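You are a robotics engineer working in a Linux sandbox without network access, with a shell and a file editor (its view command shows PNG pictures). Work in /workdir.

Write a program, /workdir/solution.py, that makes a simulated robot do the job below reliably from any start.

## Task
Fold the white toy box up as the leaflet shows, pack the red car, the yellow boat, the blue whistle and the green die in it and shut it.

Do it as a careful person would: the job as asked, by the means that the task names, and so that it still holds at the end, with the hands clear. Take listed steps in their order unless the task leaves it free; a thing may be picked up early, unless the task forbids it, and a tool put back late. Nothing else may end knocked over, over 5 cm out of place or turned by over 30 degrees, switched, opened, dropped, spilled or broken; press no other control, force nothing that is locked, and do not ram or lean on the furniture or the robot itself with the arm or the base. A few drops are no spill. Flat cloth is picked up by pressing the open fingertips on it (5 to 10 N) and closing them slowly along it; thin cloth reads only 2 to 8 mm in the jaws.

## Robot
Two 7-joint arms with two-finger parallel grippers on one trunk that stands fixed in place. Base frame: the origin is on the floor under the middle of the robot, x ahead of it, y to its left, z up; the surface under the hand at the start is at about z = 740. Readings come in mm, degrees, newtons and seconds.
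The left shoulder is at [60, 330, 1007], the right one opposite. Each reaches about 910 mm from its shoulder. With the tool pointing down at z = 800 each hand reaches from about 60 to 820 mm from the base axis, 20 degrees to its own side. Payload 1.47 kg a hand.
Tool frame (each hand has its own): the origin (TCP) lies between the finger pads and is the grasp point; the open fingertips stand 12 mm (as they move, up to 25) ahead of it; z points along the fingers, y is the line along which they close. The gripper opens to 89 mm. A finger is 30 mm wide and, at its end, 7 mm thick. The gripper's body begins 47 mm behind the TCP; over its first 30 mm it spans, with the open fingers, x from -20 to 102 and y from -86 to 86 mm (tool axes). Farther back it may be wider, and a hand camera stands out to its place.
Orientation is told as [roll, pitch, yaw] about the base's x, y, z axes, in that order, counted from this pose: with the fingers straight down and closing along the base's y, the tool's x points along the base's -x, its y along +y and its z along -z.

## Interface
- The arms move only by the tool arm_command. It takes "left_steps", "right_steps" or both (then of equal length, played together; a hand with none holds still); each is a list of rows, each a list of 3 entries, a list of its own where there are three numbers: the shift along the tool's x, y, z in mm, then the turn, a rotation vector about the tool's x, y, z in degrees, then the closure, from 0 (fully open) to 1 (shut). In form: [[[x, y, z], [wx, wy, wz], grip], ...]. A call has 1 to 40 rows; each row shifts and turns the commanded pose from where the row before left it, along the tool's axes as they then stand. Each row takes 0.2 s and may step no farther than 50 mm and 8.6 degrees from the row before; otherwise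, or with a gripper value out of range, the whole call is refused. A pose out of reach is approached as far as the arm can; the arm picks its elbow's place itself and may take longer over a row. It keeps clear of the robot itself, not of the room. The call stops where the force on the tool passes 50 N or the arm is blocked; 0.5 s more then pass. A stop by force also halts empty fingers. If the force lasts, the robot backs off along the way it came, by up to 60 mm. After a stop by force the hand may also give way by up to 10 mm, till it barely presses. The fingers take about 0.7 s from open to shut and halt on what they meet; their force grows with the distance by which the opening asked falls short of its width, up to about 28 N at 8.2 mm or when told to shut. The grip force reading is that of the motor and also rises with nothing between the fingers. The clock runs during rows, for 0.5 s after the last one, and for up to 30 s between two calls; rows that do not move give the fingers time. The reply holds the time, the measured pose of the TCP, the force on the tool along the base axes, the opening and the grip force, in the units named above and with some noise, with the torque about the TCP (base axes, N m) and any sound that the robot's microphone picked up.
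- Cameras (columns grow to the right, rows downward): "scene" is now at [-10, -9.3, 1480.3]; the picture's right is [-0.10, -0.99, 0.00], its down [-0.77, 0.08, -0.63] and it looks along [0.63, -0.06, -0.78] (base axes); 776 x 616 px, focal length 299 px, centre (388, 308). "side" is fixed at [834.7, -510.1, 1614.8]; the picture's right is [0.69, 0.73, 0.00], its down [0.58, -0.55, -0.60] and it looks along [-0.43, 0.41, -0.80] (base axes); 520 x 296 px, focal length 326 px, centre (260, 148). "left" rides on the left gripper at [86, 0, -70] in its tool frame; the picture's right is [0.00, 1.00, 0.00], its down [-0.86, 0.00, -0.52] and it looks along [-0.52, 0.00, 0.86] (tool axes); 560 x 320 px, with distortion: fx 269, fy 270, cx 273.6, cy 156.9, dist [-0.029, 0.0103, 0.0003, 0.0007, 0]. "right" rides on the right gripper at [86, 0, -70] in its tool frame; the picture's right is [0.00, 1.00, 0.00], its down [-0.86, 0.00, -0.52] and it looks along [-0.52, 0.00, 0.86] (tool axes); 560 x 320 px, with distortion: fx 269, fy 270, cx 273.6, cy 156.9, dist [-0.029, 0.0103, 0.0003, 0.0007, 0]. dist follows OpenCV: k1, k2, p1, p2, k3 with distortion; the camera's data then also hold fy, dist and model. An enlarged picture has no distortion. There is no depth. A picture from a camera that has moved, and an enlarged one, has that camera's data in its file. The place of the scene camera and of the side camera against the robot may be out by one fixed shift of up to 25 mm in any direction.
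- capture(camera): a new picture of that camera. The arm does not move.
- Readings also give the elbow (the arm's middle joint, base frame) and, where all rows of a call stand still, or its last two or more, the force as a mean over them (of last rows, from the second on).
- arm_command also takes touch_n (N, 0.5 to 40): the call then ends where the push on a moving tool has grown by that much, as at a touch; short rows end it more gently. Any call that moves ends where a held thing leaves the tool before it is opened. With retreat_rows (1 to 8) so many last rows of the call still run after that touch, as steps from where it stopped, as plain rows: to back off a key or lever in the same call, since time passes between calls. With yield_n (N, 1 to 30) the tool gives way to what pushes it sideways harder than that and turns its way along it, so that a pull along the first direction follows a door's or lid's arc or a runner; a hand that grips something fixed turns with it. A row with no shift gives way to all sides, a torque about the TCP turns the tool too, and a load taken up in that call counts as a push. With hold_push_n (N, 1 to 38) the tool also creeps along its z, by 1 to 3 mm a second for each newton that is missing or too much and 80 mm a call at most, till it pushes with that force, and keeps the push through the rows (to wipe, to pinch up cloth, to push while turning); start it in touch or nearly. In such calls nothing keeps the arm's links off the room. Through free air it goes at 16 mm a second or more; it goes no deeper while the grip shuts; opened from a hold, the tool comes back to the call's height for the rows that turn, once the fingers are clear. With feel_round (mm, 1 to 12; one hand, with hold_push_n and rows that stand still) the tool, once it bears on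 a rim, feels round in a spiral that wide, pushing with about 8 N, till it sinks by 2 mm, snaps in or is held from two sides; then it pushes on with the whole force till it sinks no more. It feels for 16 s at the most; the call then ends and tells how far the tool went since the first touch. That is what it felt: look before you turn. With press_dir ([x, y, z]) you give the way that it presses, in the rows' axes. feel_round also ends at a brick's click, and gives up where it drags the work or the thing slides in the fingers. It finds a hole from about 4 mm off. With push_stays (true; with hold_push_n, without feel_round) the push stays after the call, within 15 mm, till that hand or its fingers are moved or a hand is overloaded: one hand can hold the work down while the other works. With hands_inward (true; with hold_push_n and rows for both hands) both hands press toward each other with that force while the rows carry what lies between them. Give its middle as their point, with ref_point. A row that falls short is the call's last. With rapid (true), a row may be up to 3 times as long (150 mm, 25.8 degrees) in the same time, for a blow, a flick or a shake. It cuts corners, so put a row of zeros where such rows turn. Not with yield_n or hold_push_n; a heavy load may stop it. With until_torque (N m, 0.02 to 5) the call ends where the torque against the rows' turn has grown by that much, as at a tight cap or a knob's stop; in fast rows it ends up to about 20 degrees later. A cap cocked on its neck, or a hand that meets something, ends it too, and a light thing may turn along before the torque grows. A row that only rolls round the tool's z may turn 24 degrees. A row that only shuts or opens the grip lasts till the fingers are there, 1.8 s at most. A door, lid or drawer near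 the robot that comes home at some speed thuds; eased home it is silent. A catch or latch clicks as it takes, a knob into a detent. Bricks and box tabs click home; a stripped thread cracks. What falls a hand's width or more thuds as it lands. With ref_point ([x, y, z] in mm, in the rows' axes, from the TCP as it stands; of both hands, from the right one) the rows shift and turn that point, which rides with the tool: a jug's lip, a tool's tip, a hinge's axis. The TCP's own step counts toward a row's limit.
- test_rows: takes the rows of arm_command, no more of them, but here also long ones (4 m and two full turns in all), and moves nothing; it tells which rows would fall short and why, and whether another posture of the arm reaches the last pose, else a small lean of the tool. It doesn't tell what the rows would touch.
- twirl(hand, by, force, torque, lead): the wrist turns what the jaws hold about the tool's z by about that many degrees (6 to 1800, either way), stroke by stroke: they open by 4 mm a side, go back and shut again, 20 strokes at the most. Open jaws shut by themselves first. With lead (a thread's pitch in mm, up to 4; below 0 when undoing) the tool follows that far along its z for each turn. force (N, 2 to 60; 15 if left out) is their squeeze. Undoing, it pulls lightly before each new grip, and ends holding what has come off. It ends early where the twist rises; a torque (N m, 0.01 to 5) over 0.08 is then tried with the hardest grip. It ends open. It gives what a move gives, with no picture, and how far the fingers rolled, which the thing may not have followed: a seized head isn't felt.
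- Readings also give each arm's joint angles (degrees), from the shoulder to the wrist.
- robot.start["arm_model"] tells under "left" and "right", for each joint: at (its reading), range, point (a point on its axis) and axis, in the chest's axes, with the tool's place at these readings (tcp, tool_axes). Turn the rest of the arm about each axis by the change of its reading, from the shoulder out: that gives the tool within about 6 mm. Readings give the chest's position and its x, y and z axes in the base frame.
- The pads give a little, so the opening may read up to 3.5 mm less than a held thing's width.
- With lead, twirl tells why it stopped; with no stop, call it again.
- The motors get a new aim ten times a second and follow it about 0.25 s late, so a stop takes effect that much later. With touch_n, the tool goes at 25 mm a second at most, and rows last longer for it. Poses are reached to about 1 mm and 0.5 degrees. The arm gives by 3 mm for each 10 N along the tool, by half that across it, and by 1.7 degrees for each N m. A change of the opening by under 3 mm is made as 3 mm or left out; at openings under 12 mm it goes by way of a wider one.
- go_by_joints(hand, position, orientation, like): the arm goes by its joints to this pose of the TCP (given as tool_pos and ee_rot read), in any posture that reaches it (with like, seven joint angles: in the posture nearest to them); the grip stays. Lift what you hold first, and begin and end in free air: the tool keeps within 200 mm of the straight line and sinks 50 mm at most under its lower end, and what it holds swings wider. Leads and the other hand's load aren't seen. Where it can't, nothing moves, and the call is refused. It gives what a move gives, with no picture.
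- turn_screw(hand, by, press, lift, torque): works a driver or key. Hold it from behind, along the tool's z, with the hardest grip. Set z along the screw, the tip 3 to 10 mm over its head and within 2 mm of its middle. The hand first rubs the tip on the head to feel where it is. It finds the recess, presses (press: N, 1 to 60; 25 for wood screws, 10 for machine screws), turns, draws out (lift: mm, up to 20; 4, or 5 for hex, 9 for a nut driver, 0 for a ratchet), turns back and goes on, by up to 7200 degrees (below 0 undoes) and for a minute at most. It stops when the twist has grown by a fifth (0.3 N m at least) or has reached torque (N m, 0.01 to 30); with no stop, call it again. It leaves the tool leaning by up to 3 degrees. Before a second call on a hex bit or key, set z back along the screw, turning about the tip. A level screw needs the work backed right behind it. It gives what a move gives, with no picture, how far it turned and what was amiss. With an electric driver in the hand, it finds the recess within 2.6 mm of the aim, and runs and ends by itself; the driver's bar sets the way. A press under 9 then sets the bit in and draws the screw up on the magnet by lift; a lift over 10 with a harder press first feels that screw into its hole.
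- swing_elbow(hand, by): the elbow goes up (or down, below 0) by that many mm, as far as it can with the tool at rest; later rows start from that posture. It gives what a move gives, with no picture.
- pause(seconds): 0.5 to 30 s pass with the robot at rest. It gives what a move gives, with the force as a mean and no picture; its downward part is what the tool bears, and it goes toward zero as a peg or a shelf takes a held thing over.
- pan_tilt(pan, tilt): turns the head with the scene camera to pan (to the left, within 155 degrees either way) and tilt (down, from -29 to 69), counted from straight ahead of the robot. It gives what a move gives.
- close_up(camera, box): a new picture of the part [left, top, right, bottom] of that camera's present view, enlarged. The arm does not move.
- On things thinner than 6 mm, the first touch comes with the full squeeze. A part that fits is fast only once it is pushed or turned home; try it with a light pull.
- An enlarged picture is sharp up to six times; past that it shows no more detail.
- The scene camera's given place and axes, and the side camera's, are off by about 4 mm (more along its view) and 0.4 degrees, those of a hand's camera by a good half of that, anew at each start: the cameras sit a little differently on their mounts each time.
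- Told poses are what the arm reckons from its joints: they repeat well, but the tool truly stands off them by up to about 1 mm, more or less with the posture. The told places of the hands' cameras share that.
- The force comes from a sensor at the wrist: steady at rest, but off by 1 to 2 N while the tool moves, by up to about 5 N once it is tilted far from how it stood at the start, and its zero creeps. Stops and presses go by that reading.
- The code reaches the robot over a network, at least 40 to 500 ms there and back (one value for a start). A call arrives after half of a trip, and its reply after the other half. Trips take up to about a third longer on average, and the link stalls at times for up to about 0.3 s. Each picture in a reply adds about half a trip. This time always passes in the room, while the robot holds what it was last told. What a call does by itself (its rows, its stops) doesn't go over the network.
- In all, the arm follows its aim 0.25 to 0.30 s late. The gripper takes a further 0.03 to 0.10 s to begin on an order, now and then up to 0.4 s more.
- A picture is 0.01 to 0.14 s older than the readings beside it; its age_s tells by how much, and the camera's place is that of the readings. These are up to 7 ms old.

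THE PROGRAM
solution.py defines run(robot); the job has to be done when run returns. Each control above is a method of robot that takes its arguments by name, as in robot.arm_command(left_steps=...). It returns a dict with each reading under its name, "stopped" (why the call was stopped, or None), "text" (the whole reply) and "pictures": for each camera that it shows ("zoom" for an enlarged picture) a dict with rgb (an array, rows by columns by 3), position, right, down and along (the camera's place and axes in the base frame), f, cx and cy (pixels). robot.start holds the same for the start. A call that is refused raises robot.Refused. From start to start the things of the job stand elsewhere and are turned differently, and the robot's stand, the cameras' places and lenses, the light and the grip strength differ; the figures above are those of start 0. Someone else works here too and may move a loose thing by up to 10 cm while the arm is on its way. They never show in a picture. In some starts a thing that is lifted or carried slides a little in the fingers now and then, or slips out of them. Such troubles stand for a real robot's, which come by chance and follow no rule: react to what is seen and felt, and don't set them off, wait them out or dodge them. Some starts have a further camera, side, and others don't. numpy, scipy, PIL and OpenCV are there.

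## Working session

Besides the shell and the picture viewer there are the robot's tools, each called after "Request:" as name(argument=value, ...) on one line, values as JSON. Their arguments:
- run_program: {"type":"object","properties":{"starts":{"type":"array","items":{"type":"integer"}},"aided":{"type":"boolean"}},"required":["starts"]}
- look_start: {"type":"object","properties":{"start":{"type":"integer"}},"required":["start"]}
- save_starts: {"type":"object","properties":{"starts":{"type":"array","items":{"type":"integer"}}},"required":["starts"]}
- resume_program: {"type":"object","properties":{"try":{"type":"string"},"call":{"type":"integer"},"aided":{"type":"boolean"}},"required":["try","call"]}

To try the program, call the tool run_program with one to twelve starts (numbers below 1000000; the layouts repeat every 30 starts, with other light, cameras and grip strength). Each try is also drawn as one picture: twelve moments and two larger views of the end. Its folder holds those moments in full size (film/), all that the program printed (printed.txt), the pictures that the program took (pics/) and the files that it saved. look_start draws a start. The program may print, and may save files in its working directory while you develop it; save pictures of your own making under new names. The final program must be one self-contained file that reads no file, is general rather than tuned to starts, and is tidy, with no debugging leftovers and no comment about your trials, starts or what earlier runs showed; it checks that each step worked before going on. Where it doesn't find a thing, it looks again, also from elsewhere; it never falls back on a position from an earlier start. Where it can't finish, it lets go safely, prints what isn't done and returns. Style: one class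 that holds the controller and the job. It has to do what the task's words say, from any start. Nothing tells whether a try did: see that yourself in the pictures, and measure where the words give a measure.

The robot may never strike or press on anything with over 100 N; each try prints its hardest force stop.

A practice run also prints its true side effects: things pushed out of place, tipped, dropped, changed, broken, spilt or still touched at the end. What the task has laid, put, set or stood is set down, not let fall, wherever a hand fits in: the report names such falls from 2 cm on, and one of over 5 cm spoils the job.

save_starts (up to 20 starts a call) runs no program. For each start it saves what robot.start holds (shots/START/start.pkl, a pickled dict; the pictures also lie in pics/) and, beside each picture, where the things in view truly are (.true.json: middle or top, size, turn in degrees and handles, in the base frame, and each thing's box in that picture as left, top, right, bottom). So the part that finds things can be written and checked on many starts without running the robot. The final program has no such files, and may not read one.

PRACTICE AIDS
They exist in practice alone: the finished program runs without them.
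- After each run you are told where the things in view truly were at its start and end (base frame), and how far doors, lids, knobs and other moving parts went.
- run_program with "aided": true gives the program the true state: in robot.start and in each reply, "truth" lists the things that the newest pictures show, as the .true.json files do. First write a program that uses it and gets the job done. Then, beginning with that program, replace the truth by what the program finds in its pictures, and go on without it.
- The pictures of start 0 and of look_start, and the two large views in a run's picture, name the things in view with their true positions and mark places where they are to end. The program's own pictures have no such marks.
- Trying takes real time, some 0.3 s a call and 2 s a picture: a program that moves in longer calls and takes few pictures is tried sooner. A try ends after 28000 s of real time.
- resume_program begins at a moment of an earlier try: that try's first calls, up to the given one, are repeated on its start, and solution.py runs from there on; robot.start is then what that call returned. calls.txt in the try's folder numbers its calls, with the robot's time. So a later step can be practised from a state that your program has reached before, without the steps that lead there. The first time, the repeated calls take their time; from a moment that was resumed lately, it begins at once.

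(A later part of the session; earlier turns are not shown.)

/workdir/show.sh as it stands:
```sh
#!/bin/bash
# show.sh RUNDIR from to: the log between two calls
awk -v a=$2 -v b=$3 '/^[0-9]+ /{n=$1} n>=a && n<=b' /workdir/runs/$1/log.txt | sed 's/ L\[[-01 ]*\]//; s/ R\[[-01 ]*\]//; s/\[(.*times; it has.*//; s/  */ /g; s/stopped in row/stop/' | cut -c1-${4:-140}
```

```bash
cd /workdir && sed -n 450,880p dev/job.py
```

```text
                best = score, {**model, "x": grid[row, column, 0] + 340, "y": grid[row, column, 1] + 340, "yaw": yaw}
        return best[1]

    def prepared(self, picture, camera):
        """A picture with its camera's data as arrays, the known mount error taken out and a whiteness channel."""
        rgb = picture["rgb"].astype(np.float32)
        picture = {**picture, **{k: np.array(picture[k], float) for k in ("position", "right", "down", "along")}}
        picture.update(camera=camera, white=cv2.GaussianBlur(2 * rgb[..., 2] - rgb[..., 0], (0, 0), 0.7))
        return remounted(picture, self.mount) if camera == "scene" else picture

    def capture(self, camera):
        return self.prepared(self.call("capture", camera=camera)["pictures"][camera], camera)

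    def close_up(self, points):
        """An enlarged scene picture that holds these points."""
        size = np.array(self.overview["rgb"].shape[1::-1])
        pixels = project(self.overview, points)
        half = size * np.clip((np.ptp(pixels, axis=0) / size).max() / 2, 1 / 12, 1 / 2)
        middle = np.clip((pixels.min(0) + pixels.max(0)) / 2, half, size - half)
        reply = self.call("close_up", camera="scene", box=np.r_[middle - half, middle + half].round().astype(int).tolist())
        return self.prepared(reply["pictures"]["zoom"], "scene")

    def corners(self, model):
        return np.vstack([np.array(outline) @ frame[:3, :2].T + frame[:3, 3]
                          for frame, (_, outline) in zip(self.panel_frames(model), PANELS.values())])

    def box_top(self):
        return max(self.corners(self.box)[:, 2].max(), self.table + 55)

    def set_box(self, model):
        """`along` points from the front wall to the lid; `across` away from the robot."""
        self.box = model
        self.centre = np.array([model["x"], model["y"], self.table])
        self.along = np.array([cos(model["yaw"]), sin(model["yaw"]), 0.0])
        self.across = np.cross(self.along, UP) * np.sign(self.along[1])
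        self.front_hand, self.lid_hand = HANDS if self.along[1] < 0 else HANDS[::-1]

    def at(self, a, b, z=0.0):
        return self.centre + a * self.across + b * self.along + z * UP

    def outward(self, hand):
        return self.along if hand == self.lid_hand else -self.along

    def box_picture(self, model):
        corners = self.corners(model)
        return self.close_up(np.vstack([corners + [45, 45, 0], corners - [45, 45, 0], corners + 90 * UP]))

    def follow(self, picture, model, moved):
        """The model fitted to the picture; the `moved` panels may stand at any angle."""
        if moved:
            model = self.fit(picture, model, POSE, spans=(8, 4, 3))
        for name in moved:
            angles = np.arange(-46.0 if "ear" in name else -1.0, 125, 3)
            merits = [self.edges(picture, {**model, name: angle}, 1.5)["evidence"] - 0.02 * abs(angle - model[name]) for angle in angles]
            model = {**model, name: angles[np.argmax(merits)]}
        free = {name: 6.0 if name in moved else 1.5 for name in PANELS if name in moved or abs(model[name]) > 5}
        return self.fit(picture, model, {**POSE, **free}, spans=(4, 3, 2, 2) if moved else (10, 7, 4, 3, 2, 2))

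    def likeliest(self, picture, model, names, guesses):
        """The best fit that begins at one of these sets of angles."""
        def merit(model, span=1.5):
            return (self.edges(picture, model, span)["strength"] - 0.5).sum()

        models = sorted(({**model, **dict(zip(names, guess))} for guess in guesses), key=lambda model: -merit(model, 4))
        free = {**POSE, **dict.fromkeys(names, 12.0)}
        return max((self.fit(picture, model, free, spans=(14, 10, 7, 4, 3, 2, 2)) for model in models[:4]), key=merit)

    def look(self, model, moved, guesses):
        """How well a new picture bears out the model once it is fitted, and that model."""
        picture = self.box_picture(model)
        for _ in range(3):
            model = self.likeliest(picture, model, moved, guesses) if guesses else self.follow(picture, model, moved)
            if (support := self.support(picture, model)) > 0.8:
                break
            model = self.fit(picture, model, POSE, spans=(16, 10, 7, 5))
            moved = moved if guesses else (*moved, *(name for name in ("back wall", "lid") if name not in moved))
        return support, model

    def locate(self, *moved, guesses=()):
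        """Find the box again. If it is not where and as expected, it is sought all over the table, also as last seen."""
        looks = [self.look(self.box, moved, guesses)]
        for model in (self.box, self.seen, self.box):
            if max(support for support, _ in looks) > (0.8 if len(looks) < 3 else 0.65):
                break
            if len(looks) == 3:
                for hand in HANDS:
                    self.withdraw(hand)
            whole = self.capture("scene")
            model = self.search(whole, model, model["yaw"] + np.arange(-45, 46, 3))
            looks.append(self.look(self.fit(whole, model, POSE, spans=(16, 10, 7, 5)), moved, guesses))
        support, model = max(looks, key=lambda look: look[0])
        if support <= 0.65 or self.on_map(self.room, [model["x"], model["y"]]) < 1:
            raise RuntimeError("the box cannot be made out")
        if model["x"] < self.edge + 45:
            raise RuntimeError("the box is too near the table's edge to be worked on")
        self.seen = dict(model)
        self.set_box(model)

    # ------------------------------------------------------------ survey
    def survey(self):
        """Find the blank, feel the table's height and tie the scene camera to the arms."""
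        for hand in HANDS:
            self.withdraw(hand)
        self.overview = self.capture("scene")
        model = self.search(self.overview, self.box, range(0, 360, 3))
        model = self.fit(self.overview, model, {**POSE, "dz": 20.0}, spans=(20, 14, 10, 7, 5))
        self.mount = {"dz": model.pop("dz")}
        self.overview = remounted(self.overview, self.mount)
        self.set_box(model)
        self.locate()
        self.feel_table()
        for _ in range(3):
            self.locate()
            before = self.centre
            views = [view for hand in HANDS for view in self.hand_views(hand)]
            self.locate()
            if len(views) > 1 and np.linalg.norm(self.centre - before) < 2:
                break
        else:
            raise RuntimeError("the hand cameras do not find the blank")
        self.set_box({**self.box, **{key: np.mean([model[key] for _, model in views]) for key in POSE}})
        picture = self.box_picture(self.box)
        model = self.fit(picture, self.box, {"dx": 30.0, "dy": 30.0}, spans=(45, 35, 25, 16, 10))
        model = self.fit(picture, model, dict(zip(MOUNT, (15, 15, 15, 0.4, 0.4, 0.4))))
        self.mount = {key: self.mount.get(key, 0.0) + model[key] for key in MOUNT}
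        self.overview = self.capture("scene")
        for picture in [self.overview] + [picture for picture, _ in views]:
            floor = np.array([[self.at(a, b, 2) for a in range(-70, 71, 10)] for b in range(-50, 110, 10)])
            colours = sample(picture["rgb"], project(picture, floor)).reshape(-1, 3)
            self.gains[picture["camera"]] = 1 / np.percentile(colours, 70, axis=0).astype(np.float32)
        self.edge = self.find_edge()
        self.map_table()

    def feel_table(self):
        hand = self.nearest_hand(self.centre)
        self.travel(hand, self.at(-20, 20, 35), tool_frame([1, 0]), 0.0)
        if not self.shift(hand, -60 * UP, speed=25, touch_n=6):
            raise RuntimeError("the finger does not meet the blank")
        self.pressed[hand] = self.press(hand, 4)
        self.table = self.tip(hand)[2] - 1.6
        self.withdraw(hand)

    def hand_views(self, hand):
        """Two looks at the blank from opposite sides, in whose mean the hand camera's own error cancels."""
        over = self.at(-50, 60, 200)
        reach = over[:2] - SHOULDER[hand][:2]
        over[:2] -= unit(reach) * max(np.linalg.norm(reach) - 600, 0)
        views = []
        for side in (-1, 1):
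            self.travel(hand, over, tool_frame([0, side]), 0.0)
            self.wait(0.5)
            picture = self.capture(hand)
            model = self.fit(picture, self.box, POSE, spans=(45, 35, 25, 16, 10, 7))
            model = self.fit(picture, model, {**POSE, **dict(zip(MOUNT, (0.1, 0.1, 3, 0.25, 0.25, 0.01)))}, spans=(7, 5, 4, 3, 3))
            if self.support(picture, model) > 0.7:
                views.append((picture, model))
        self.withdraw(hand)
        return views if len(views) == 2 else []

    def colours(self, picture, grid):
        """Hue, saturation and brightness over the grid, with the card as white."""
        return cv2.cvtColor(sample(picture["rgb"], project(picture, grid)) * self.gains[picture["camera"]], cv2.COLOR_RGB2HSV)

    def table_colours(self, picture, grid):
        """The colours over the grid, the table's own colour, and where the blank lies."""
        colours = self.colours(picture, grid)
        card = self.silhouette(self.box, picture["position"], grid)
        around = (cv2.dilate(card, np.ones((21, 21))) > card) & (colours[..., 2] > 0.1)
        return colours, np.median(colours[around], axis=0), cv2.dilate(card, np.ones((5, 5)))

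    def find_edge(self):
        """The x at which the table's colour begins."""
        grid = self.ground((50, -450), (self.centre[0] + 100, 450), 1.5)
        colours, table, card = self.table_colours(self.overview, grid)
        likeness = np.clip(1 - np.linalg.norm((colours - table) / [25, 0.4, 0.4 * table[2]], axis=-1), 0, 1)
        rise = ((likeness[4:] - likeness[:-4]) * (1 - card[2:-2])).sum(1)
        return grid[np.argmax(np.convolve(rise, np.ones(3), "same")) + 2, 0, 0]

    def map_table(self):
        """Find the toys, and how far each spot of the table is from anything else."""
        self.grid = self.ground((100, -700), (1100, 700), 4.0)
        colours, table, card = self.table_colours(self.overview, self.grid)
        bare = (abs(colours - table)[..., :2] < [10, 0.18]).all(-1) & (colours[..., 2] > 0.5 * table[2])
        free = cv2.medianBlur(bare.astype(np.uint8), 5) | card
        self.toy_ground = free.copy()
        for name in TOYS:
            free[np.linalg.norm(self.grid - self.find_toy(name)[0], axis=-1) < 48] = 1
        row = np.searchsorted(self.grid[:, 0, 0], self.edge + 16)
        free[:row] = free[row]
        blocked = cv2.morphologyEx(1 - free, cv2.MORPH_OPEN, np.ones((3, 3)))
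        self.room = 4 * cv2.distanceTransform(1 - blocked, cv2.DIST_L2, 5)

    def on_map(self, layer, places):
        cells = np.clip((np.asarray(places)[..., :2] - self.grid[0, 0, :2]) / 4, 0, np.array(layer.shape) - 1).round().astype(int)
        return layer[cells[..., 0], cells[..., 1]]

    # ------------------------------------------------------------ toys
    def toy_blobs(self, picture, name, low, high, step):
        """Patches with a toy's colour, the likeliest first, as (misfit in size, middle, long axis)."""
        (length, width, height), (first, last), _ = TOYS[name]
        grid = self.ground(low, high, step, 0.6 * height)
        hue, saturation, value = cv2.split(self.colours(picture, grid))
        mask = ((hue - first) % 360 < last - first) & (saturation > (0.4 if first < 45 else 0.22)) & (value > 0.2)
        mask = cv2.morphologyEx(cv2.medianBlur(mask.astype(np.uint8), 3), cv2.MORPH_CLOSE, np.ones((int(7 / step) | 1,) * 2))
        blobs = []
        for contour in cv2.findContours(mask, cv2.RETR_EXTERNAL, cv2.CHAIN_APPROX_NONE)[0]:
            _, sides, angle = cv2.minAreaRect(contour)
            moments = cv2.moments(contour)
            if moments["m00"] < 4:
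                continue
            angle += 90 * (sides[1] > sides[0])
            middle = np.r_[grid[0, 0, :2] + step * np.array([moments["m01"], moments["m10"]]) / moments["m00"], self.table]
            axis, ray = np.array([sin(angle), cos(angle), 0.0]), middle - picture["position"]
            smear = 0.5 * height * abs(np.array([ray @ axis, ray @ np.cross(UP, axis)]) / ray[2])
            size = step * (np.sort(sides)[::-1] + 1)
            blobs.append((abs(np.log(size / (smear + [length, width]))).sum(), middle, axis))
        return sorted(blobs, key=lambda blob: blob[0])

    def sighting(self, picture, name, near, radius):
        """A toy's middle and long axis if the picture shows it within `radius` of a place."""
        blobs = self.toy_blobs(picture, name, near[:2] - radius, near[:2] + radius, 1.0)
        return blobs[0][1:] if blobs and blobs[0][0] < 0.65 else None

    def find_toy(self, name):
        """Seek a toy with the scene camera and, if that fails, with the hand cameras."""
        low, high = (self.edge - 10, -650), (1000, 650)
        blobs = [blob for blob in self.toy_blobs(self.capture("scene"), name, low, high, 2.0) if blob[0] < 2]
        among_things = cv2.blur(1.0 - self.toy_ground, (31, 31))
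        for _, middle, _ in sorted(blobs, key=lambda blob: blob[0] + 3 * self.on_map(among_things, blob[1]))[:2]:
            picture = self.close_up(middle + 70 * np.array([[1, 1, 0], [1, -1, 0], [-1, 1, 0], [-1, -1, 0]]))
            if found := self.sighting(picture, name, middle, 60):
                self.toys[name] = found
                return found
        for y in sorted((-300, -100, 100, 300), key=lambda y: abs(y - self.toys.get(name, [self.centre])[0][1])):
            over = np.array([self.edge + 280, y, self.table + 260])
            hand = self.nearest_hand(over)
            self.travel(hand, over, self.within_reach(hand, over, tool_frame([1, 0], [-1, 0, 0], 15)), 0.0)
            found = self.sighting(self.capture(hand), name, over, 300)
            self.withdraw(hand)
            if found:
                self.toys[name] = found
                return found
        raise RuntimeError("the %s is not to be seen" % name)

    def grip_on(self, hand, name):
        """The fingertip place, frame and opening that take a toy with the gripper clear of what is round it."""
        (length, width, _), (middle, axis) = TOYS[name][0], self.toys[name]
        frames = self.panel_frames(self.box)[self.rim_panel]
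        things = [np.einsum("ijk,ik->ij", frames[:, :3, :2], self.rim_point) + frames[:, :3, 3]]
        things += [self.footprint(other) + 15 * UP for other in self.toys if other != name]
        things = np.vstack(things)
        things = things[things[:, 2] > self.table + 8]
        grips = []
        for spin in range(0, 360, 90):
            span, camera = length if spin % 180 else width, turn(UP, spin) @ axis
            for toward, lean in [(0, 0)] + [(toward, lean) for toward in range(0, 360, 45) for lean in (12, 24)]:
                frame = self.within_reach(hand, middle + 60 * UP, tool_frame(camera, turn(UP, toward) @ axis, lean))
                lift = FINGER * abs(frame[2, 0]) + (span / 2 + 10) * abs(frame[2, 1])
                tip = middle + (3 + lift) * UP
                x, y, z = ((things - tip) @ frame).T
                # How deep anything reaches into the fingers, the gripper's body or the camera.
                depth = max(np.minimum.reduce([x - back, front - x, side - abs(y), -z - above]).max(initial=0)
                            for back, front, side, above in [(-20, 20, span / 2 + 24, -20), (-42, 42, 92, 50), (0, 110, 50, 58)])
                body = tip + np.array([[0, 45, -80], [0, -45, -80], [70, 0, -80], [0, 0, -200]]) @ frame.T
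                cost = 4 * depth + np.maximum(45 - self.on_map(self.room, body), 0).sum() + 2 * lift + 0.8 * (span - width)
                grips.append((cost + 0.05 * abs(heading(camera)) + 100 * (abs(heading(camera)) > 130), tip, frame, span + 24.0))
        return min(grips, key=lambda grip: grip[0])[1:]

    def footprint(self, name):
        (length, width, _), (middle, axis) = TOYS[name][0], self.toys[name]
        return np.array([middle + a * length * axis + b * width * np.cross(UP, axis) for a in (-0.5, 0, 0.5) for b in (-0.5, 0, 0.5)])

    def pick(self, name):
        """Take a toy up. Returns the hand that holds it."""
        hand = self.nearest_hand(self.find_toy(name)[0])
        for _ in range(3):
            tip, frame, opening = self.grip_on(hand, name)
            self.travel(hand, tip - 90 * frame[:, 2], self.within_reach(hand, tip - 90 * frame[:, 2], frame), opening)
            found = self.sighting(self.capture(hand), name, tip, 150)
            if not found:
                raise RuntimeError("the hand camera does not show the " + name)
            self.toys[name], before = found, frame
            tip, frame, opening = self.grip_on(hand, name)
            if np.linalg.norm(self.tip(hand) + 90 * frame[:, 2] - tip) < 25 and np.trace(before.T @ frame) > 1 + 2 * cos(35):
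                break
        self.move(hand, (tip - 60 * frame[:, 2], frame, opening), (tip - 28 * frame[:, 2], frame, opening), speed=120)
        if self.move(hand, (tip, frame, opening), speed=25, touch_n=7):
            raise RuntimeError("a finger met something beside the " + name)
        if self.jaws(hand, 0.0) < 10:
            raise RuntimeError("the fingers missed the " + name)
        return hand

    def route(self, hand, start, goal):
        """Two stops on a short way that keeps over the table, clear of the raised lid and of what stands about."""
        a, b = np.moveaxis((self.grid - self.centre) @ np.column_stack([self.across, self.along]), -1, 0)
        near_lid = np.hypot(np.maximum(abs(a) - 83, 0), np.maximum(abs(b - 175) - 50, 0)) + 1000 * (self.box["back wall"] < 12)
        lacks = [110 - self.room, 105 - near_lid, self.edge + 70 - self.grid[..., 0],
                 np.linalg.norm((self.grid - SHOULDER[hand])[..., :2], axis=-1) - 720]
        toll = 1 + (np.maximum(lacks, 0) ** 2).sum(0) / 200

        def cost(here, there):
            return np.linalg.norm(there - here, axis=-1) * self.on_map(toll, np.linspace(here, there, 30)).mean(0)

        spots = np.vstack([start, goal, self.grid[::8, ::8][toll[::8, ::8] < 15]])
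        totals = np.array([cost(start, spot) + cost(spot, spots) for spot in spots]) + cost(spots, goal)
        return spots[list(np.unravel_index(np.argmin(totals), totals.shape))]

    def carry(self, hand, goal, height, camera):
        """Carry a toy low, with its underside at this height, and set it down."""
        tip, frame, _ = self.aimed(hand)
        hang = tip[2] - self.table + 28 * np.linalg.norm(frame[:2, 2])
        level = self.table + height + hang
        way = [(tip - frame[:, 2] * (level - tip[2]) / -frame[2, 2], frame, 0.0)]
        stops = np.vstack([way[0][0], self.route(hand, way[0][0], goal), goal])
        stops[:, 2] = level
        runs = np.cumsum(np.linalg.norm(np.diff(stops, axis=0), axis=1) + 1)
        for stop, run in zip(stops[1:], runs):
            turned = self.between(hand, frame, tool_frame(camera), min(run / min(runs[-1], 120), 1))
            way.append((stop, self.within_reach(hand, stop, turned), 0.0))
        self.move(hand, *way, (goal + (20 + hang) * UP, way[-1][1], 0.0), speed=150)
        if self.state[hand + "_gripper_width"] < 10:
            raise RuntimeError("the toy slipped out")
        self.set_down(hand, goal[2])

    def set_down(self, hand, surface):
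        self.shift(hand, UP * (surface - 1 - self.aimed(hand)[0][2]), speed=20, touch_n=4)
        self.jaws(hand, self.state[hand + "_gripper_width"] + 12)
        self.shift(hand, 85 * UP)

    def free_spot(self, name, crowding):
        """The nearest spot for a toy that is, as far as can be, out of the blank's way, in reach and clear of other things."""
        spots, here = self.grid[::3, ::3].reshape(-1, 3), self.toys[name][0]
        reach = np.linalg.norm((spots - SHOULDER[self.nearest_hand(here)])[:, :2], axis=1)
        lacks = [1.5 * (88 - self.on_map(crowding, spots)), 0.7 * (95 - self.on_map(self.room, spots)),
                 2 * (self.edge + 70 - spots[:, 0]), abs(reach - 480) - 200]
        lacks += [85 - np.linalg.norm(spots - place, axis=1) for other, (place, _) in self.toys.items() if other != name]
        return spots[np.argmin(np.linalg.norm(spots - here, axis=1) + (np.maximum(lacks, 0) ** 2).sum(0))]

    def clear_away(self, name, crowding):
        """Move a toy that lies in the blank's way."""
        def attempt():
            hand = self.pick(name)
            self.carry(hand, self.free_spot(name, crowding), 40, self.aim[hand][1][:, 0])

        def done():
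            here = self.find_toy(name)[0]
            return self.on_map(crowding, here) > 72 or np.linalg.norm(self.free_spot(name, crowding) - here) < 20

        self.achieve("the %s is in the way" % name, attempt, done, tries=6)

    def packed(self, name):
        """Whether a toy lies in the box, with room for the lid's wings and flap to go in beside it."""
        self.find_toy(name)
        offsets = self.footprint(name) - self.centre
        return abs(offsets @ self.across).max() < 80 and abs(offsets @ self.along - 6).max() < 67

    def pack(self, name):
        def attempt():
            self.locate()
            hand = self.pick(name)
            # Turning the camera toward the arm's own side draws the elbow in; the other way would swing it out.
            side = np.sign(SHOULDER[hand][1])
            camera = [0, side if side * self.split(hand, self.aim[hand][1])[3] > -45 else -side]
            self.carry(hand, self.at(*TOYS[name][2], 1.6), 68, camera)

        self.achieve("the %s is not in the box" % name, attempt, lambda: self.packed(name), tries=6)

    # ------------------------------------------------------------ making room
    def work_place(self):
        """Where to fold: square to the robot, clear of the leaflet, the near wing well on or off the table."""
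        y = -50 * np.sign(self.along[1])

        def cost(x):
            far_side = [(x + 138, y + b * np.sign(self.along[1])) for b in range(-140, 261, 20)]
            depth = x - self.edge
            return abs(x - 500) + 10 * max(95 - self.on_map(self.room, far_side).min(), 0) + 1000 * (depth < 96 or 116 < depth < 148)

        return {"x": min(np.arange(self.edge, self.edge + 300, 2), key=cost), "y": y, "yaw": 90 * np.sign(self.along[1])}

    def slide_way(self, goal):
        """The box's poses on the way to the goal."""
        change = {key: goal[key] - self.box[key] for key in POSE}
        change["yaw"] = (change["yaw"] + 180) % 360 - 180
        return [{**self.box, **{key: self.box[key] + change[key] * share for key in POSE}} for share in np.linspace(0, 1, 9)]

    def make_room(self, goal):
        swept = np.bitwise_or.reduce([self.silhouette(model, 1e5 * UP, self.grid) for model in self.slide_way(goal)])
        crowding = 4 * cv2.distanceTransform(1 - swept, cv2.DIST_L2, 5)
        for name in TOYS:
            self.clear_away(name, crowding)

    def slide_box(self, tolerance=6):
        """Take the box by its near side wall and slide it to the work place."""
        goal = self.work_place()

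        def attempt():
            self.make_room(goal)
            self.locate()
            hand, lean = self.front_hand, -4.0
            tip, frame = self.at(-86 - 20 * sin(lean), 0, 21), tool_frame(self.outward(hand), -self.across, lean)
            self.travel(hand, tip, frame, 36.0)
            self.pinch(hand)
            way = []
            for model in self.slide_way(goal)[1:]:
                spin = turn(UP, model["yaw"] - self.box["yaw"])
                way.append(([model["x"], model["y"], self.table] + spin @ (tip - self.centre), spin @ frame, 0.0))
            self.move(hand, *way, speed=60)
            self.jaws(hand, 36.0)
            self.set_box(model)

        def done():
            self.locate()
            return np.linalg.norm(self.centre[:2] - [goal["x"], goal["y"]]) < tolerance and abs(self.along[0]) < 0.007 * tolerance

        self.achieve("the blank is not at the work place", attempt, done)

    # ------------------------------------------------------------ steps and their checks
    def recover(self, hand):
        """After a mishap: set down or release what is between the fingers and rise."""
        if hand in self.pressed:
            return self.let_up(hand)
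        self.settle(hand)
        opening = self.state[hand + "_gripper_width"]
        if self.width[hand] < 1 and opening > 12:
            self.set_down(hand, self.table)
        elif self.tip(hand)[2] < self.table + 150:
            self.jaws(hand, max(opening, 12.0))
            self.shift(hand, -60 * self.aim[hand][1][:, 2], speed=80, loose=60)

    def let_go(self):
        """Free the working hand before the holding one, and take the upper hand away before the lower."""
```

```bash
cd /workdir && sed -n 880,1330p dev/job.py
```

```text
        """Free the working hand before the holding one, and take the upper hand away before the lower."""
        for action, order in [(self.recover, lambda hand: hand in self.pressed), (self.withdraw, lambda hand: -self.tip(hand)[2])]:
            for hand in sorted(HANDS, key=order):
                try:
                    action(hand)
                except RuntimeError as trouble:
                    print("While letting go:", trouble)

    def achieve(self, shortfall, attempt, done, tries=4):
        """Repeat an attempt till the look that follows it shows the step done."""
        for _ in range(tries):
            if done():
                return
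            try:
                attempt()
            except RuntimeError as trouble:
                print("Trying again:", trouble)
                self.let_go()
            for hand in sorted(HANDS, key=lambda hand: hand in self.pressed):
                self.withdraw(hand)
        if not done():
            raise RuntimeError(shortfall)

    def crease(self, least, attempt, *names, loose=()):
        """Fold till these panels stand at the `least` angle or more; the `loose` ones may move with them."""
        def done():
            self.locate(*names, *loose)
            return min(self.box[name] for name in names) >= least

        self.achieve("the %s will not stay up" % " or ".join(names), attempt, done, tries=5)

    # ------------------------------------------------------------ folding moves
    def yielding(self, hand, place):
        """The shift of the aim that adds one newton of downward push, and no sideways one."""
        arm = place - SHOULDER[hand]
        reach = np.linalg.norm(arm[:2])
        return -UP * 0.15 + 1.5e-6 * reach * (arm[2] * np.r_[arm[:2], 0] / reach - reach * UP)

    def press(self, hand, newtons):
        """Press straight down from just above a surface; returns the shift of the aim."""
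        idle, tip = self.force(hand)[2], self.aimed(hand)[0]
        step = self.yielding(hand, tip)
        self.move(hand, (tip - 3 * UP, *self.aimed(hand)[1:]),
                  (tip - 3 * UP + step * newtons, *self.aimed(hand)[1:]), speed=30, loose=45)
        for _ in range(2):
            missing = newtons - (self.force(hand)[2] - idle)
            if abs(missing) > 2 + 0.05 * newtons:
                self.shift(hand, step * np.clip(missing, -12, 12), speed=30, loose=45)
        if self.force(hand)[2] - idle < 0.5 * newtons - 3:
            raise RuntimeError("the finger finds nothing to press on")
        return self.aimed(hand)[0] - tip

    def hold_down(self, hand, a, b, lean=25.0, newtons=36.0):
        """Pin the box with a fingertip, and see that it still lies where it was seen."""
        for _ in range(3):
            before, tip = self.centre, self.at(a, b, 5 + 7 * sin(lean))
            self.travel(hand, tip, self.within_reach(hand, tip, tool_frame(self.across, self.outward(hand), lean)), 0.0)
            self.pressed[hand] = self.press(hand, newtons)
            self.locate()
            if hand in self.pressed and np.linalg.norm(self.centre - before) < 8:
                return
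            self.withdraw(hand)
        raise RuntimeError("the box does not lie still")

    def pinch(self, hand):
        if self.jaws(hand, 0.0) < 0.8:
            raise RuntimeError("the fingers missed the card")

    def let_up(self, hand):
        tip, frame, width = self.aimed(hand)
        tip = tip - self.pressed.pop(hand)
        self.move(hand, (tip, frame, width), (tip + 15 * UP, frame, width), speed=60, loose=40)
        self.settle(hand)

    def lift_edge(self, hand, crease, inward, length, frame, angle):
        """Push on the free edge of a low panel and rise with it, so that it buckles up to about 43 degrees."""
        start = crease - inward * (length * cos(angle) + FINGER + 4) + max(length * sin(angle) - 7, 3) * UP
        self.travel(hand, start, frame, 0.0)
        for _ in range(4):
            idle = self.force(hand)
            if angle < 10:
                self.press(hand, 3)
            for _ in range(12):
                force = self.force(hand) - idle
                if (missing := PRY + force @ inward) < 1:
                    break
                # Pushing away from the shoulder digs the fingertip in, so it is eased up as it goes.
                self.shift(hand, inward * min(0.3 * missing + 0.4, 2.5) + 0.2 * max(force[2] - 3, 0) * UP, speed=6, loose=40)
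            if self.ride_up(hand, inward, length, idle, self.tip(hand)[2] - (start[2] - self.table - 3)):
                return
            self.settle(hand)
            self.move(hand, (np.r_[start[:2], self.tip(hand)[2] + 4] - inward * 3, frame, 0.0),
                      (start + 4 * UP, frame, 0.0), (start, frame, 0.0), speed=80)
        raise RuntimeError("a panel keeps slipping off the finger")

    def ride_up(self, hand, inward, length, idle, ground):
        """Follow the arc of a panel's edge with a steady push. False if the edge slips off."""
        while True:
            force, height = self.force(hand) - idle, max(self.tip(hand)[2] - ground, 0)
            if -force @ inward < 1 or height > 0.62 * length:
                return -force @ inward >= 1
            heights = height + (np.linspace(0, min(9, 0.68 * length - height), 5) if height > 1 else np.array([0, 2.5]))
            runs = np.sqrt(length ** 2 - height ** 2) - np.sqrt(length ** 2 - heights ** 2)
            firmer = np.clip(0.3 * (PRY * (1 - height / length) + force @ inward), -1.5, 1.5) + (0.2 * force[2] * inward[0] if height <= 1 else 0)
            tip, frame, width = self.aimed(hand)
            self.move(hand, *[(tip + (z - height) * UP + (run + firmer) * inward, frame, width)
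                              for z, run in zip(heights[1:], runs[1:])], speed=30, loose=40)

    def pry(self, hand, crease, inward, length, camera, angle):
        """Raise a low panel past upright."""
        frame = tool_frame(camera)
        self.lift_edge(hand, crease, inward, length, frame, angle)
        self.move(hand, *[(crease - inward * (FINGER + length * cos(t)) + UP * (length * sin(t) - 5), frame, 0.0)
                          for t in (58, 70, 82, 94, 104)], speed=50, loose=15)
        self.move(hand, (crease - inward * (0.45 * length + FINGER) + UP * (length - 8), frame, 0.0),
                  (crease - inward * (length + FINGER) + UP * 0.65 * length, frame, 0.0), speed=100, loose=15)
        self.settle(hand)

    def overfold(self, hand, hinge, inward, length, camera, angle, seconds):
        """Sweep a raised panel over to `angle` and hold it there, so that it stays upright."""
        frame = tool_frame(camera)
        radius = length - 12

        def touching(t, r):
            return hinge - inward * (r * cos(t) + sin(t) + FINGER) + UP * (1 + r * sin(t) - cos(t)), frame, 0.0

        start = (hinge - inward * (length + FINGER) + UP * 0.35 * length, frame, 0.0)
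        arc = [(hinge - inward * (FINGER + 7) + UP * (radius - 12), frame, 0.0), touching(115, radius - 7)]
        arc += [touching(t, radius) for t in np.linspace(132, angle, 3)]
        self.move(hand, start, *arc, speed=60, loose=15)
        self.wait(seconds)
        self.move(hand, *arc[-2::-1], start, speed=80)

    def fold_panel(self, hand, now, crease, inward, length, camera, angle, seconds=8):
        """Fold a panel that stands at `now` degrees, by way of `angle`, so that it stays upright."""
        if now < 40:
            self.pry(hand, crease, inward, length, camera, now)
        else:
            self.travel(hand, crease - inward * (length + FINGER) + UP * 0.35 * length, tool_frame(camera), 0.0)
        self.overfold(hand, crease, inward, length, camera, angle + 5 * (now > 70), seconds)

    def fold_side(self, side):
        name, sign = side + " side", SIDES[side]

        def attempt():
            holder = HANDS[int(self.across[1] < 0)] if side == "near" else self.lid_hand
            worker, end = HANDS[holder == "left"], self.outward(holder) @ self.along
            if -8 < self.at(sign * 138.3, -20 * end)[0] - self.edge < 15 and self.box[name] < 10:
                self.hold_down(holder, 0, 50, lean=0, newtons=10)
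                self.push(holder, -UP, 10, [np.array([-4.0, 0, 0])] * 9)
                self.pressed[holder] = np.zeros(3)
                return self.set_box({**self.box, "x": self.box["x"] - 26})
            self.hold_down(holder, -sign * 50, 40 * end)
            self.fold_panel(worker, self.box[name], self.at(sign * 86, -20 * end), -sign * self.across, 52.3, self.across, 152)
            self.box.update(zip(family(name), (88.0, -12.0, -12.0)))

        self.crease(82, attempt, name, loose=family(name)[1:])

    def fold_ear(self, hand, side, end, now):
        """Sweep an ear that stands at `now` degrees in about its upright crease and hold it there."""
        frame = tool_frame(self.across)

        def touching(t):
            a, b = 86 - 38 * sin(t) + 16 * cos(t), 69.7 + 38 * cos(t) + 16 * sin(t)
            return self.at(side * a, end * b, 14), frame, 0.0

        self.travel(hand, *touching(min(now - 20, -30)))
        self.move(hand, *[touching(t) for t in np.linspace(-10, 153 if now < 70 else 160, 12)], speed=70)
        self.wait(8)
        self.move(hand, *[touching(t) for t in (125, 105, 85, 62)], speed=100)
        self.shift(hand, 60 * UP)

    def fold_ears(self, which, end):
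        holder, worker = (self.front_hand, self.lid_hand)[::end]
        ears = {"%s %s ear" % (side, which): sign for side, sign in SIDES.items()}

        def attempt():
            self.hold_down(holder, 0, -end * 45, lean=20, newtons=12)
            for name, sign in ears.items():
                if self.box[name] < 86:
                    self.fold_ear(worker, sign, end, self.box[name])
                    self.box[name] = 90.0

        self.crease(85, attempt, *ears)

    def front_point(self, out, z):
        return self.at(0, -72 - out, z)

    def raise_front(self):
        """Stand the inner wall up, pinch it and carry it over the front crease, which raises the front wall."""
        hand = self.front_hand
        self.fold_panel(hand, self.box["wall top"] + self.box["inner wall"], self.front_point(54, 0), self.along, 54, -self.along, 140, 2)
        self.box.update({"wall top": 45.0, "inner wall": 45.0})
        frame = tool_frame(self.across)
        self.travel(hand, self.front_point(58, 26), frame, 44.0)
        self.move(hand, (self.front_point(55, 26), frame, 0.0), speed=60)
        self.move(hand, *[(self.front_point(55 * cos(t), 23 + 55.5 * sin(t)), frame, 0.0) for t in range(10, 91, 10)], speed=40, loose=15)
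        self.wait(5)
        self.move(hand, *[(self.front_point(55 * cos(t), 23 + 55.5 * sin(t)), frame, 0.0) for t in (80, 70, 60)], speed=60, loose=15)
        self.jaws(hand, 40.0)
        self.shift(hand, 45 * UP)

    def roll_over(self):
        hand = self.front_hand

        def straddle(out, z, lean, width):
            frame = tool_frame(self.across, -self.along, lean)
            gap = frame[:, 1] * np.sign(frame[:, 1] @ -self.along)
            return self.front_point(out, z) + 20 * self.across + gap * width / 2, frame, width

        self.travel(hand, *straddle(75, 72, 0, 40))
        self.move(hand, *[straddle(*p) for p in [(10, 72, 15, 40), (-15, 68, 25, 40), (-30, 60, 25, 37), (-32, 52, 22, 37)]], speed=40)
        for p in [(-31.5, 45, 16, 37), (-31, 38, 10, 33.5), (-30, 30, 5, 33.5), (-28, 22, 0, 30), (-24, 17, 0, 26)]:
            self.move(hand, straddle(*p), speed=40, loose=25)
        self.withdraw(self.lid_hand)
        for p in [(-18, 15, 0, 20), (-10, 16, 0, 14)]:
            self.move(hand, straddle(*p), speed=30, loose=25)

    def lock_front(self):
        """With the double wall between the fingers, press on its top with the palm till the tabs click home."""
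        hand = self.front_hand
        frame = tool_frame(self.across, -self.across, 45)
        self.move(hand, (self.at(25, -69.5, 32), frame, 14.0), speed=50)
        self.move(hand, (self.at(25, -69.5, 21), frame, 14.0), speed=30, loose=15)
        for width, newtons in [(5, 12), (5, 36), (9, 38), (16, 4), (0, 4), (4, 20), (7, 38), (10, 38)]:
            self.width[hand] = width
            self.push(hand, -UP, newtons, [np.zeros(3)] * 14)
            if self.clicks >= 2:
                break
        self.width[hand] = 22.0
        self.push(hand, -UP, 30, [np.zeros(3)] * 8)
        self.shift(hand, 50 * UP, loose=40)

    def fold_front(self):
        walls = ("front wall", "wall top", "inner wall")
        self.clicks = 0

        def attempt():
            self.hold_down(self.lid_hand, 0, 48)
            if self.box["front wall"] < 35:
                self.raise_front()
            self.box.update(zip(walls, (52.0, 50.0, 50.0)))
            self.roll_over()
            self.box.update(dict.fromkeys(family("floor")[1:], 89.5))
            self.lock_front()

        def done():
            self.locate(*walls, guesses=[(90, 90, 90)] if self.clicks >= 2 else [(0, 0, 0), (0, 40, 40), (52, 50, 50), (90, 90, 90)])
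            return self.clicks >= 2

        self.achieve("the front wall's tabs have not clicked into their slots", attempt, done)

    def swing_tray(self, *angles):
        """Take the tray by its near wall and turn it about the back crease through these angles."""
        hand = self.lid_hand

        def swung(t, width, back=0.0):
            spin = turn(np.cross(UP, self.along), t)
            frame = spin @ tool_frame(-self.along, -self.along, 25)
            return self.at(-86, 72, 0.8) + spin @ (UP * 27 - self.along * 82) - back * frame[:, 2], frame, width

        now = self.box["floor"]
        self.travel(hand, *swung(now, 30.0, 55))
        self.move(hand, swung(now, 30.0), speed=80)
        self.pinch(hand)
        for angle in angles:
            self.move(hand, *[swung(t, 0.0) for t in np.linspace(now, angle, int(abs(angle - now) / 8) + 2)[1:]], speed=50, loose=15)
            if self.state[hand + "_gripper_width"] < 0.8:
                raise RuntimeError("the tray slipped out of the fingers")
            now = angle
            self.tuck_elbow(hand)
            if angle >= 90:
                self.wait(12)
        self.jaws(hand, 24.0)
        self.move(hand, swung(now, 24.0, 60))

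    def fold_back(self):
        """Fold the back crease. The tray is the part that rises, so the lid's flaps stay on the table to be pried up."""
        self.slide_box(10)

        def attempt():
            self.swing_tray(50, 60, 70, 80, 91, 42)
            self.box.update({"floor": 44.0, "back wall": 0.0})

        def done():
            self.locate("floor", "back wall")
            return self.box["floor"] > 30 and self.box["back wall"] < 4

        self.achieve("the back crease does not stay folded", attempt, done)

    def fold_wing(self, side):
        name, sign = side + " wing", SIDES[side]

        def attempt():
            self.hold_down(self.front_hand, -sign * 45, 168, lean=20)
            self.fold_panel(self.lid_hand, self.box[name], self.at(sign * 82.5, 212), -sign * self.across, 45, self.across, 155)
            self.box[name] = 91.0

        self.crease(88, attempt, name)

    def fold_flap(self):
        """The flap is left a little short of square: pressing on the front wall, it is what holds the lid down."""
        def attempt():
            self.hold_down(self.front_hand, 0, 164, lean=20)
            self.fold_panel(self.lid_hand, self.box["flap"], self.at(0, 261.1), -self.along, 44.4, self.along, 138)
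            self.box["flap"] = 81.0

        self.crease(76, attempt, "flap")

    def stand_tray(self):
        """Lower the tray onto the table, which raises the lid."""
        def attempt():
            self.swing_tray(0)
            self.box.update({"back wall": self.box["floor"] - 5, "floor": 0.0})

        def done():
            self.locate("floor", "back wall")
            return self.box["floor"] < 5

        self.achieve("the tray does not stand on the table", attempt, done)

    def pushing_lid(self, wall, lid, radius):
        """Pose of the finger behind the lid, `radius` from its crease, with the back wall and the lid at these angles."""
        t = wall + lid
        frame = tool_frame(self.along, self.along, np.clip((180 - t) / 2, 0, 20))
        out, normal = self.along * cos(t) + UP * sin(t), self.along * sin(t) - UP * cos(t)
        hinge = self.at(0, 72 + 52.1 * cos(wall), 0.8 + 52.1 * sin(wall))
        corner = hinge + 137 * out + (137 - radius) * frame[:, 2] if t < 70 else hinge + radius * out
        return corner + 0.8 * normal + FINGER * frame[:, 0], frame, 44.0

    def shut_lid(self):
        """Swing the lid over while the other hand first holds the box and then tucks the flap in; then press it home."""
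        worker, helper = self.lid_hand, self.front_hand
        wall, lid = self.box["back wall"], self.box["lid"]
        if lid < 20:
            way = [(t, 0, 112) for t in range(20, 81, 15)] + [(90, 5, 112), (90, 20, 115), (90, 35, 125)]
        else:
            # A lid that is already bent is pushed low down, so that the back wall stands up before the wings come down.
            way = [(wall - 10, lid, 35), (70, 35, 30), (90, 30, 30), (90, 42, 60)]

        def on_edge(angle):
            """Bearing straight down on the lid's front edge does not shove the box along."""
            frame = tool_frame(self.along, self.along, 13)
            return self.at(0, 72 - 137 * sin(angle), 53.7 + 137 * cos(angle)) + 8 * frame[:, 0], frame, 44.0

        def tucking(b, z, lean=35):
            frame = tool_frame(-self.along, -self.along, lean)
            return self.at(0, b, z) + FINGER * frame[:, 0], frame, 0.0

        self.travel(helper, *tucking(-64, 61, 20))
        self.pressed[helper] = self.press(helper, 15)
        tip, frame, width = self.pushing_lid(*way[0])
        self.travel(worker, tip + 25 * self.along, frame, width)
        self.move(worker, *[self.pushing_lid(*state) for state in way], self.pushing_lid(90, 46, 135), on_edge(50), speed=70)
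        self.let_up(helper)
        self.move(helper, tucking(-100, 80, 25), tucking(-110, 95), speed=100)
        # Back on the lid's face, the push has a forward part that stands up to the push on the flap.
        self.move(worker, on_edge(56), on_edge(62), on_edge(67), self.pushing_lid(90, 68, 135), self.pushing_lid(90, 68, 95), speed=50)
        self.move(helper, tucking(-80, 80), tucking(-58, 70), speed=30)
        if self.move(worker, self.pushing_lid(90, 72, 95), self.pushing_lid(90, 76, 95), speed=20, touch_n=8):
            raise RuntimeError("the flap does not go in")
        self.move(helper, tucking(-70, 71), tucking(-135, 120, 25), speed=50)
        self.withdraw(helper)
        self.move(worker, self.pushing_lid(90, 82, 118), self.pushing_lid(90, 89, 128), speed=30)
        self.press_lid()

    def press_lid(self):
        """From just over the lid's front edge, press till the flap is in to its end."""
        hand = self.lid_hand
        self.shift(hand, (self.table + 46.5 - self.aimed(hand)[0][2]) * UP, speed=20, loose=12)
        self.wait(15)
        self.shift(hand, 25 * UP, speed=20)
        self.wait(5)

    def shut(self):
        def attempt():
            if self.lid_gap() > 15:
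                return self.shut_lid()
            self.travel(self.lid_hand, self.at(0, -52, 75), tool_frame(self.across), 0.0)
            self.press_lid()

        def done():
            self.locate("back wall", "lid", guesses=[(wall, lid) for wall in (10, 22, 29, 36, 43, 50, 88) for lid in range(0, 94, 4)])
            return self.lid_gap() < 4

        self.achieve("the lid is not shut", attempt, done)

    def lid_gap(self):
        """How far the lid's front edge stands above the front wall."""
        if self.box["back wall"] < 75:
            return np.inf
        return 52.1 * (sin(self.box["back wall"]) - 1) + 137 * sin(self.box["back wall"] + self.box["lid"])

    # ------------------------------------------------------------ the job
    def place_blank(self):
        self.make_room(self.work_place())
        self.fold_side("near")
        self.slide_box()

    def steps(self):
        return [("find the blank and the toys", self.survey),
                ("fold up the near side", self.place_blank),
                ("fold up the far side", lambda: self.fold_side("far")),
                ("fold in the front ears", lambda: self.fold_ears("front", -1)),
                ("fold in the back ears", lambda: self.fold_ears("back", 1)),
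                ("fold and lock the front wall", self.fold_front),
                ("fold up the back wall and lid", self.fold_back),
                ("fold the lid's flap", self.fold_flap),
                *[("fold the %s wing" % side, lambda side=side: self.fold_wing(side)) for side in SIDES],
                ("stand the box on its floor", self.stand_tray),
                *[("pack the " + name, lambda name=name: self.pack(name)) for name in TOYS],
                ("see that all toys are still in the box", lambda: [self.pack(name) for name in TOYS]),
                ("shut the lid", self.shut)]

    def run(self):
        steps, setbacks = self.steps(), 0
        while steps and setbacks < 3:
            try:
                steps[0][1]()
                steps.pop(0)
            except Exception as trouble:
                print("Could not %s: %s" % (steps[0][0], trouble))
                setbacks += 1
                self.let_go()
        print("Not done: " + "; ".join(name for name, _ in steps) if steps else "The box is folded, packed and shut.")
```

```bash
cd /workdir && ./sum.sh 073 | tail -n +101 | grep -v "hand camera does not show the green" | head -60; cat dev/aid.py; cat mk2.sh mk4.sh v.sh sum.sh
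```

```text
s14 c666: Could not pack the green die: the green die is not in the box
s14 c666: Not done: pack the green die; see that all toys are still in the box; shut the lid
== 073_start40
s0 c44:   table 740.7 edge 410 mount [ 4.7 12.7  5.2 -0.2  0.3 -0.2] goal {'x': np.float64(506.0), 'y': np.float64(50.0), 'yaw': np.float64(-90.0)}
s5 c287: Could not fold and lock the front wall: go_by_joints was refused: it found no way there; nothing moved
s5 c422: Could not fold and lock the front wall: the front wall's tabs have not clicked into their slots
s5 c571: Could not fold and lock the front wall: the front wall's tabs have not clicked into their slots
s5 c571: Not done: fold and lock the front wall; fold up the back wall and lid; fold the lid's flap; fold the near wing; fold the far wing; stand the 
== 073_start42
s0 c31:   table 740.9 edge 410 mount [15.9 -7.1  5.3 -0.   0.1  0.1] goal {'x': np.float64(506.0), 'y': np.float64(50.0), 'yaw': np.float64(-90.0)}
s13 c443: Trying again: the toy slipped out
s16 c516: The box is folded, packed and shut.
== 073_start43
s0 c32:   table 741.0 edge 212 mount [14.3 -5.2  2.8  0.2  0.1  0.3] goal {'x': np.float64(372.0), 'y': np.float64(50.0), 'yaw': np.float64(-90.0)}
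s16 c509: The box is folded, packed and shut.
== 073_start47
s0 c31:   table 740.6 edge 410 mount [ -3.3 -18.1   6.8  -0.1   0.3  -0.2] goal {'x': np.float64(506.0), 'y': np.float64(-50.0), 'yaw': np.float64(90.
s6 c291: Trying again: the tray slipped out of the fingers
s16 c524: The box is folded, packed and shut.
== 073_start49
s0 c31:   table 741.3 edge 360 mount [ 7.1 -8.5  6.9  0.4  0.3 -0.1] goal {'x': np.float64(508.5), 'y': np.float64(50.0), 'yaw': np.float64(-90.0)}
s12 c468: Trying again: the fingers missed the yellow boat
s16 c560: The box is folded, packed and shut.


np.set_printoptions(precision=1, suppress=True, linewidth=220)
SHORT={'right side':'Rs','left side':'Ls','front wall':'fw','wall top':'top','inner wall':'in','back wall':'bw','lid':'lid','lid flap':'flap','left lid wing':'Lw','right lid wing':'Rw','left front ear':'Lfe','right front ear':'Rfe','left back ear':'Lbe','right back ear':'Rbe'}
MINE={'floor':'tilt','front wall':'fw','wall top':'top','inner wall':'in','back wall':'bw','lid':'lid','flap':'flap','near side':'ns','far side':'fs','near front ear':'nfe','far front ear':'ffe','near back ear':'nbe','far back ear':'fbe','near wing':'nw','far wing':'fw_'}
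KEEP=('table','mount','gains','toys','box','edge','clicks','aim','width','pressed')
import pickle,base64,zlib,os
class Aid(Job):
    """dev: the job with a log; the truth is only printed, never used"""
    def __init__(s,robot):
        s.T={}; s.n=0; s.shown={}; s.sup=0
        super().__init__(robot); s.note(robot.start)
    def note(s,r):
        for t in r.get('truth') or []: s.T[t['name'].replace('white toy box ','')]=t
    def call(s,control,**a):
        r=super().call(control,**a); s.n+=1; s.note(r)
        extra=[(k[:40],str(r[k])[:120]) for k in r if k not in ('stopped','text','truth','pictures','clock','chest position','chest axes','head pan, tilt') and not k.startswith(('left_','right_')) and 'joints allow' not in k and not k.startswith('stop')]
        hs=[h for h in HANDS if h+'_steps' in a or a.get('hand')==h]
        txt=''
        for h in hs:
            t=s.tip(h)
            if hasattr(s,'centre'): t=np.array([(t-s.centre)@v for v in (s.across,s.along,UP)])
            txt+=' %s%s w%.1f e%.0f'%(h[0],t,s.state[h+'_gripper_width'],abs(s.state[h+'_elbow'][1]))
        ch={SHORT[k]:t['now'] for k,t in s.T.items() if 'now' in t and abs(t['now']-s.shown.get(k,0))>.9}
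        for k,t in s.T.items():
            if 'now' in t and SHORT[k] in ch: s.shown[k]=t['now']
        b=s.T.get('white toy box'); bt=''
        if b and (b['centre'],b['yaw'],b['tilt'])!=s.shown.get('box'): s.shown['box']=(b['centre'],b['yaw'],b['tilt']); bt='box%s %.0f/%.0f'%(np.array(b['centre']).astype(int),b['yaw'],b['tilt'])
        if control not in('capture','close_up') or ch or bt:
            print('%d %.0fs%s%s L%s R%s'%(s.n,s.state['clock'],'' if control=='arm_command' else ' '+control,txt,s.force('left').round().astype(int),s.force('right').round().astype(int)),' '.join('%s=%.0f'%kv for kv in ch.items()),bt,(r.get('stopped') or '')[:70],extra or '')
        return r
    def angles(s):
        print('ANGLES',' '.join('%s=%.1f'%(SHORT[k],s.T[k]['now']) for k in SHORT if k in s.T))
    def support(s,picture,model):
        v=super().support(picture,model)
        if 1:
            b=s.T.get('white toy box'); err=''
            if b and model['floor']<5: err='err%s'%np.array([model['x']-b['centre'][0],model['y']-b['centre'][1],(model['yaw']-90-b['yaw']+180)%360-180])
            print('  SEE %d %s %.2f'%(s.n,picture['camera'],v),np.array([model[k] for k in POSE]),err,' '.join('%s=%.0f'%(MINE[k],model[k]) for k in PANELS if abs(model[k])>2))
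            im=picture['rgb'].copy(); e=s.edges(picture,model,1.5)
            for q,w in zip(e['pixel'],e['strength']): cv2.circle(im,tuple(((q-.5)*16).astype(int)),24,(0,200,0) if w>.5 else (255,0,0),-1,cv2.LINE_AA,4)
            cv2.imwrite('fit%03d.jpg'%s.n,im[:,:,::-1])
        return v
    def sighting(s,picture,name,near,radius):
        bl=s.toy_blobs(picture,name,near[:2]-radius,near[:2]+radius,1.0); t=s.T.get(name)
        if bl: print('  TOY %d %s %s misfit %s'%(s.n,picture['camera'],name,' '.join('%.2f'%b[0] for b in bl[:2])),bl[0][1][:2],'' if not t else 'err%s'%np.r_[bl[0][1][:2]-t['centre'][:2],(heading(bl[0][2])-t['yaw']+90)%180-90])
        else: print('  TOY none',name)
        return super().sighting(picture,name,near,radius)
    def save(s,i):
        d={k:v for k,v in s.__dict__.items() if k not in('robot','state','T','shown','n','span') and not k.startswith('rim')}
        d['overview']={k:(v*0 if k in('rgb','white') else v) for k,v in s.overview.items()}
        d['grid']=None; d['room']=s.room.clip(0,250).astype(np.uint8)
        open('state%02d.txt'%i,'w').write(base64.b64encode(zlib.compress(pickle.dumps(d))).decode())
    def load(s,text):
        s.__dict__.update(pickle.loads(zlib.decompress(base64.b64decode(text)))); s.grid=s.ground((100,-700),(1100,700),4.0); s.room=s.room.astype(np.float32); s.seen=dict(s.box)
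    def steps(s):
        def wrap(i,name,step):
            def go():
                print('STEP %d at call %d, %.0fs: %s'%(i,s.n,s.state['clock'],name),flush=True)
                try: step()
                except RuntimeError: raise
                except Exception:
                    import traceback; print('Error',traceback.format_exc()[-600:]); raise
                s.save(i+1)
                if i==0:
                    print('  table %.1f edge %.0f mount'%(s.table,s.edge),np.array([s.mount[k] for k in MOUNT]),'goal',s.work_place())
                    cv2.imwrite('room.png',s.room.clip(0,255).astype(np.uint8)[::-1,::-1])
            return name,go
        return [wrap(i,*st) for i,st in enumerate(super().steps()) if s.span[0]<=i<=s.span[1]]
    def play(s,first=0,last=99):
        s.span=(first,last); s.run()


def staged(robot,body):
    """dev: log to a file so that the reply stays short"""
    import contextlib,traceback
    with open('log.txt','w') as f, contextlib.redirect_stdout(f):
        j=Aid(robot)
        try: body(j)
        except Exception:
            print(traceback.format_exc()[-700:])
            try: j.box_picture(j.box)
            except Exception: pass
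        j.angles()
    print(''.join(open('log.txt').readlines()[-2:]))
def run(robot): staged(robot,body)
#!/bin/bash
cat /workdir/dev/job.py /workdir/dev/aid.py - > /workdir/solution.py
python3 -m py_compile /workdir/solution.py
#!/bin/bash
# mk4.sh NN LAST runs/DIR... : resumes step NN..LAST from whichever saved state has the nearest clock
N=$1; L=$2; shift; shift
( cat /workdir/dev/job.py /workdir/dev/aid.py; echo "STATES={"
for d in "$@"; do c=$(grep -m1 "^STEP $((10#$N)) " /workdir/runs/$d/log.txt | sed 's/.*, \([0-9]*\)s:.*/\1/'); echo "$c:'$(cat /workdir/runs/$d/state$N.txt)',"; grep -m1 "^STEP $((10#$N)) " /workdir/runs/$d/log.txt | sed "s/^/$d /" >&2; done; echo "}"
cat <<E
def body(j):
    j.load(STATES[min(STATES,key=lambda c:abs(c-j.state['clock']))])
    for h in HANDS: j.settle(h)
    j.play($((10#$N)),$L)
E
) > /workdir/solution.py
python3 -m py_compile /workdir/solution.py
#!/bin/bash
# v.sh RUN from to [lines]
/workdir/show.sh $1 $2 $3 220 | sed "s/\[('hardest.*//; s/fw=.*in=[0-9]* //; s/ns=.*//" | cut -c1-150 | head -${4:-45}
#!/bin/bash
# sum.sh RUNDIR-PREFIX: mishaps, with the step and log line at which they came
for d in /workdir/runs/$1*; do echo "== $(basename $d)"; awk '/^STEP/{st=$2} /^[0-9]+ /{n=$1} /Trying|Could not|While let|Not done|Error|  table |The box is/{print "s" st " c" n ": " $0}' $d/log.txt | cut -c1-${2:-150}; done
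```

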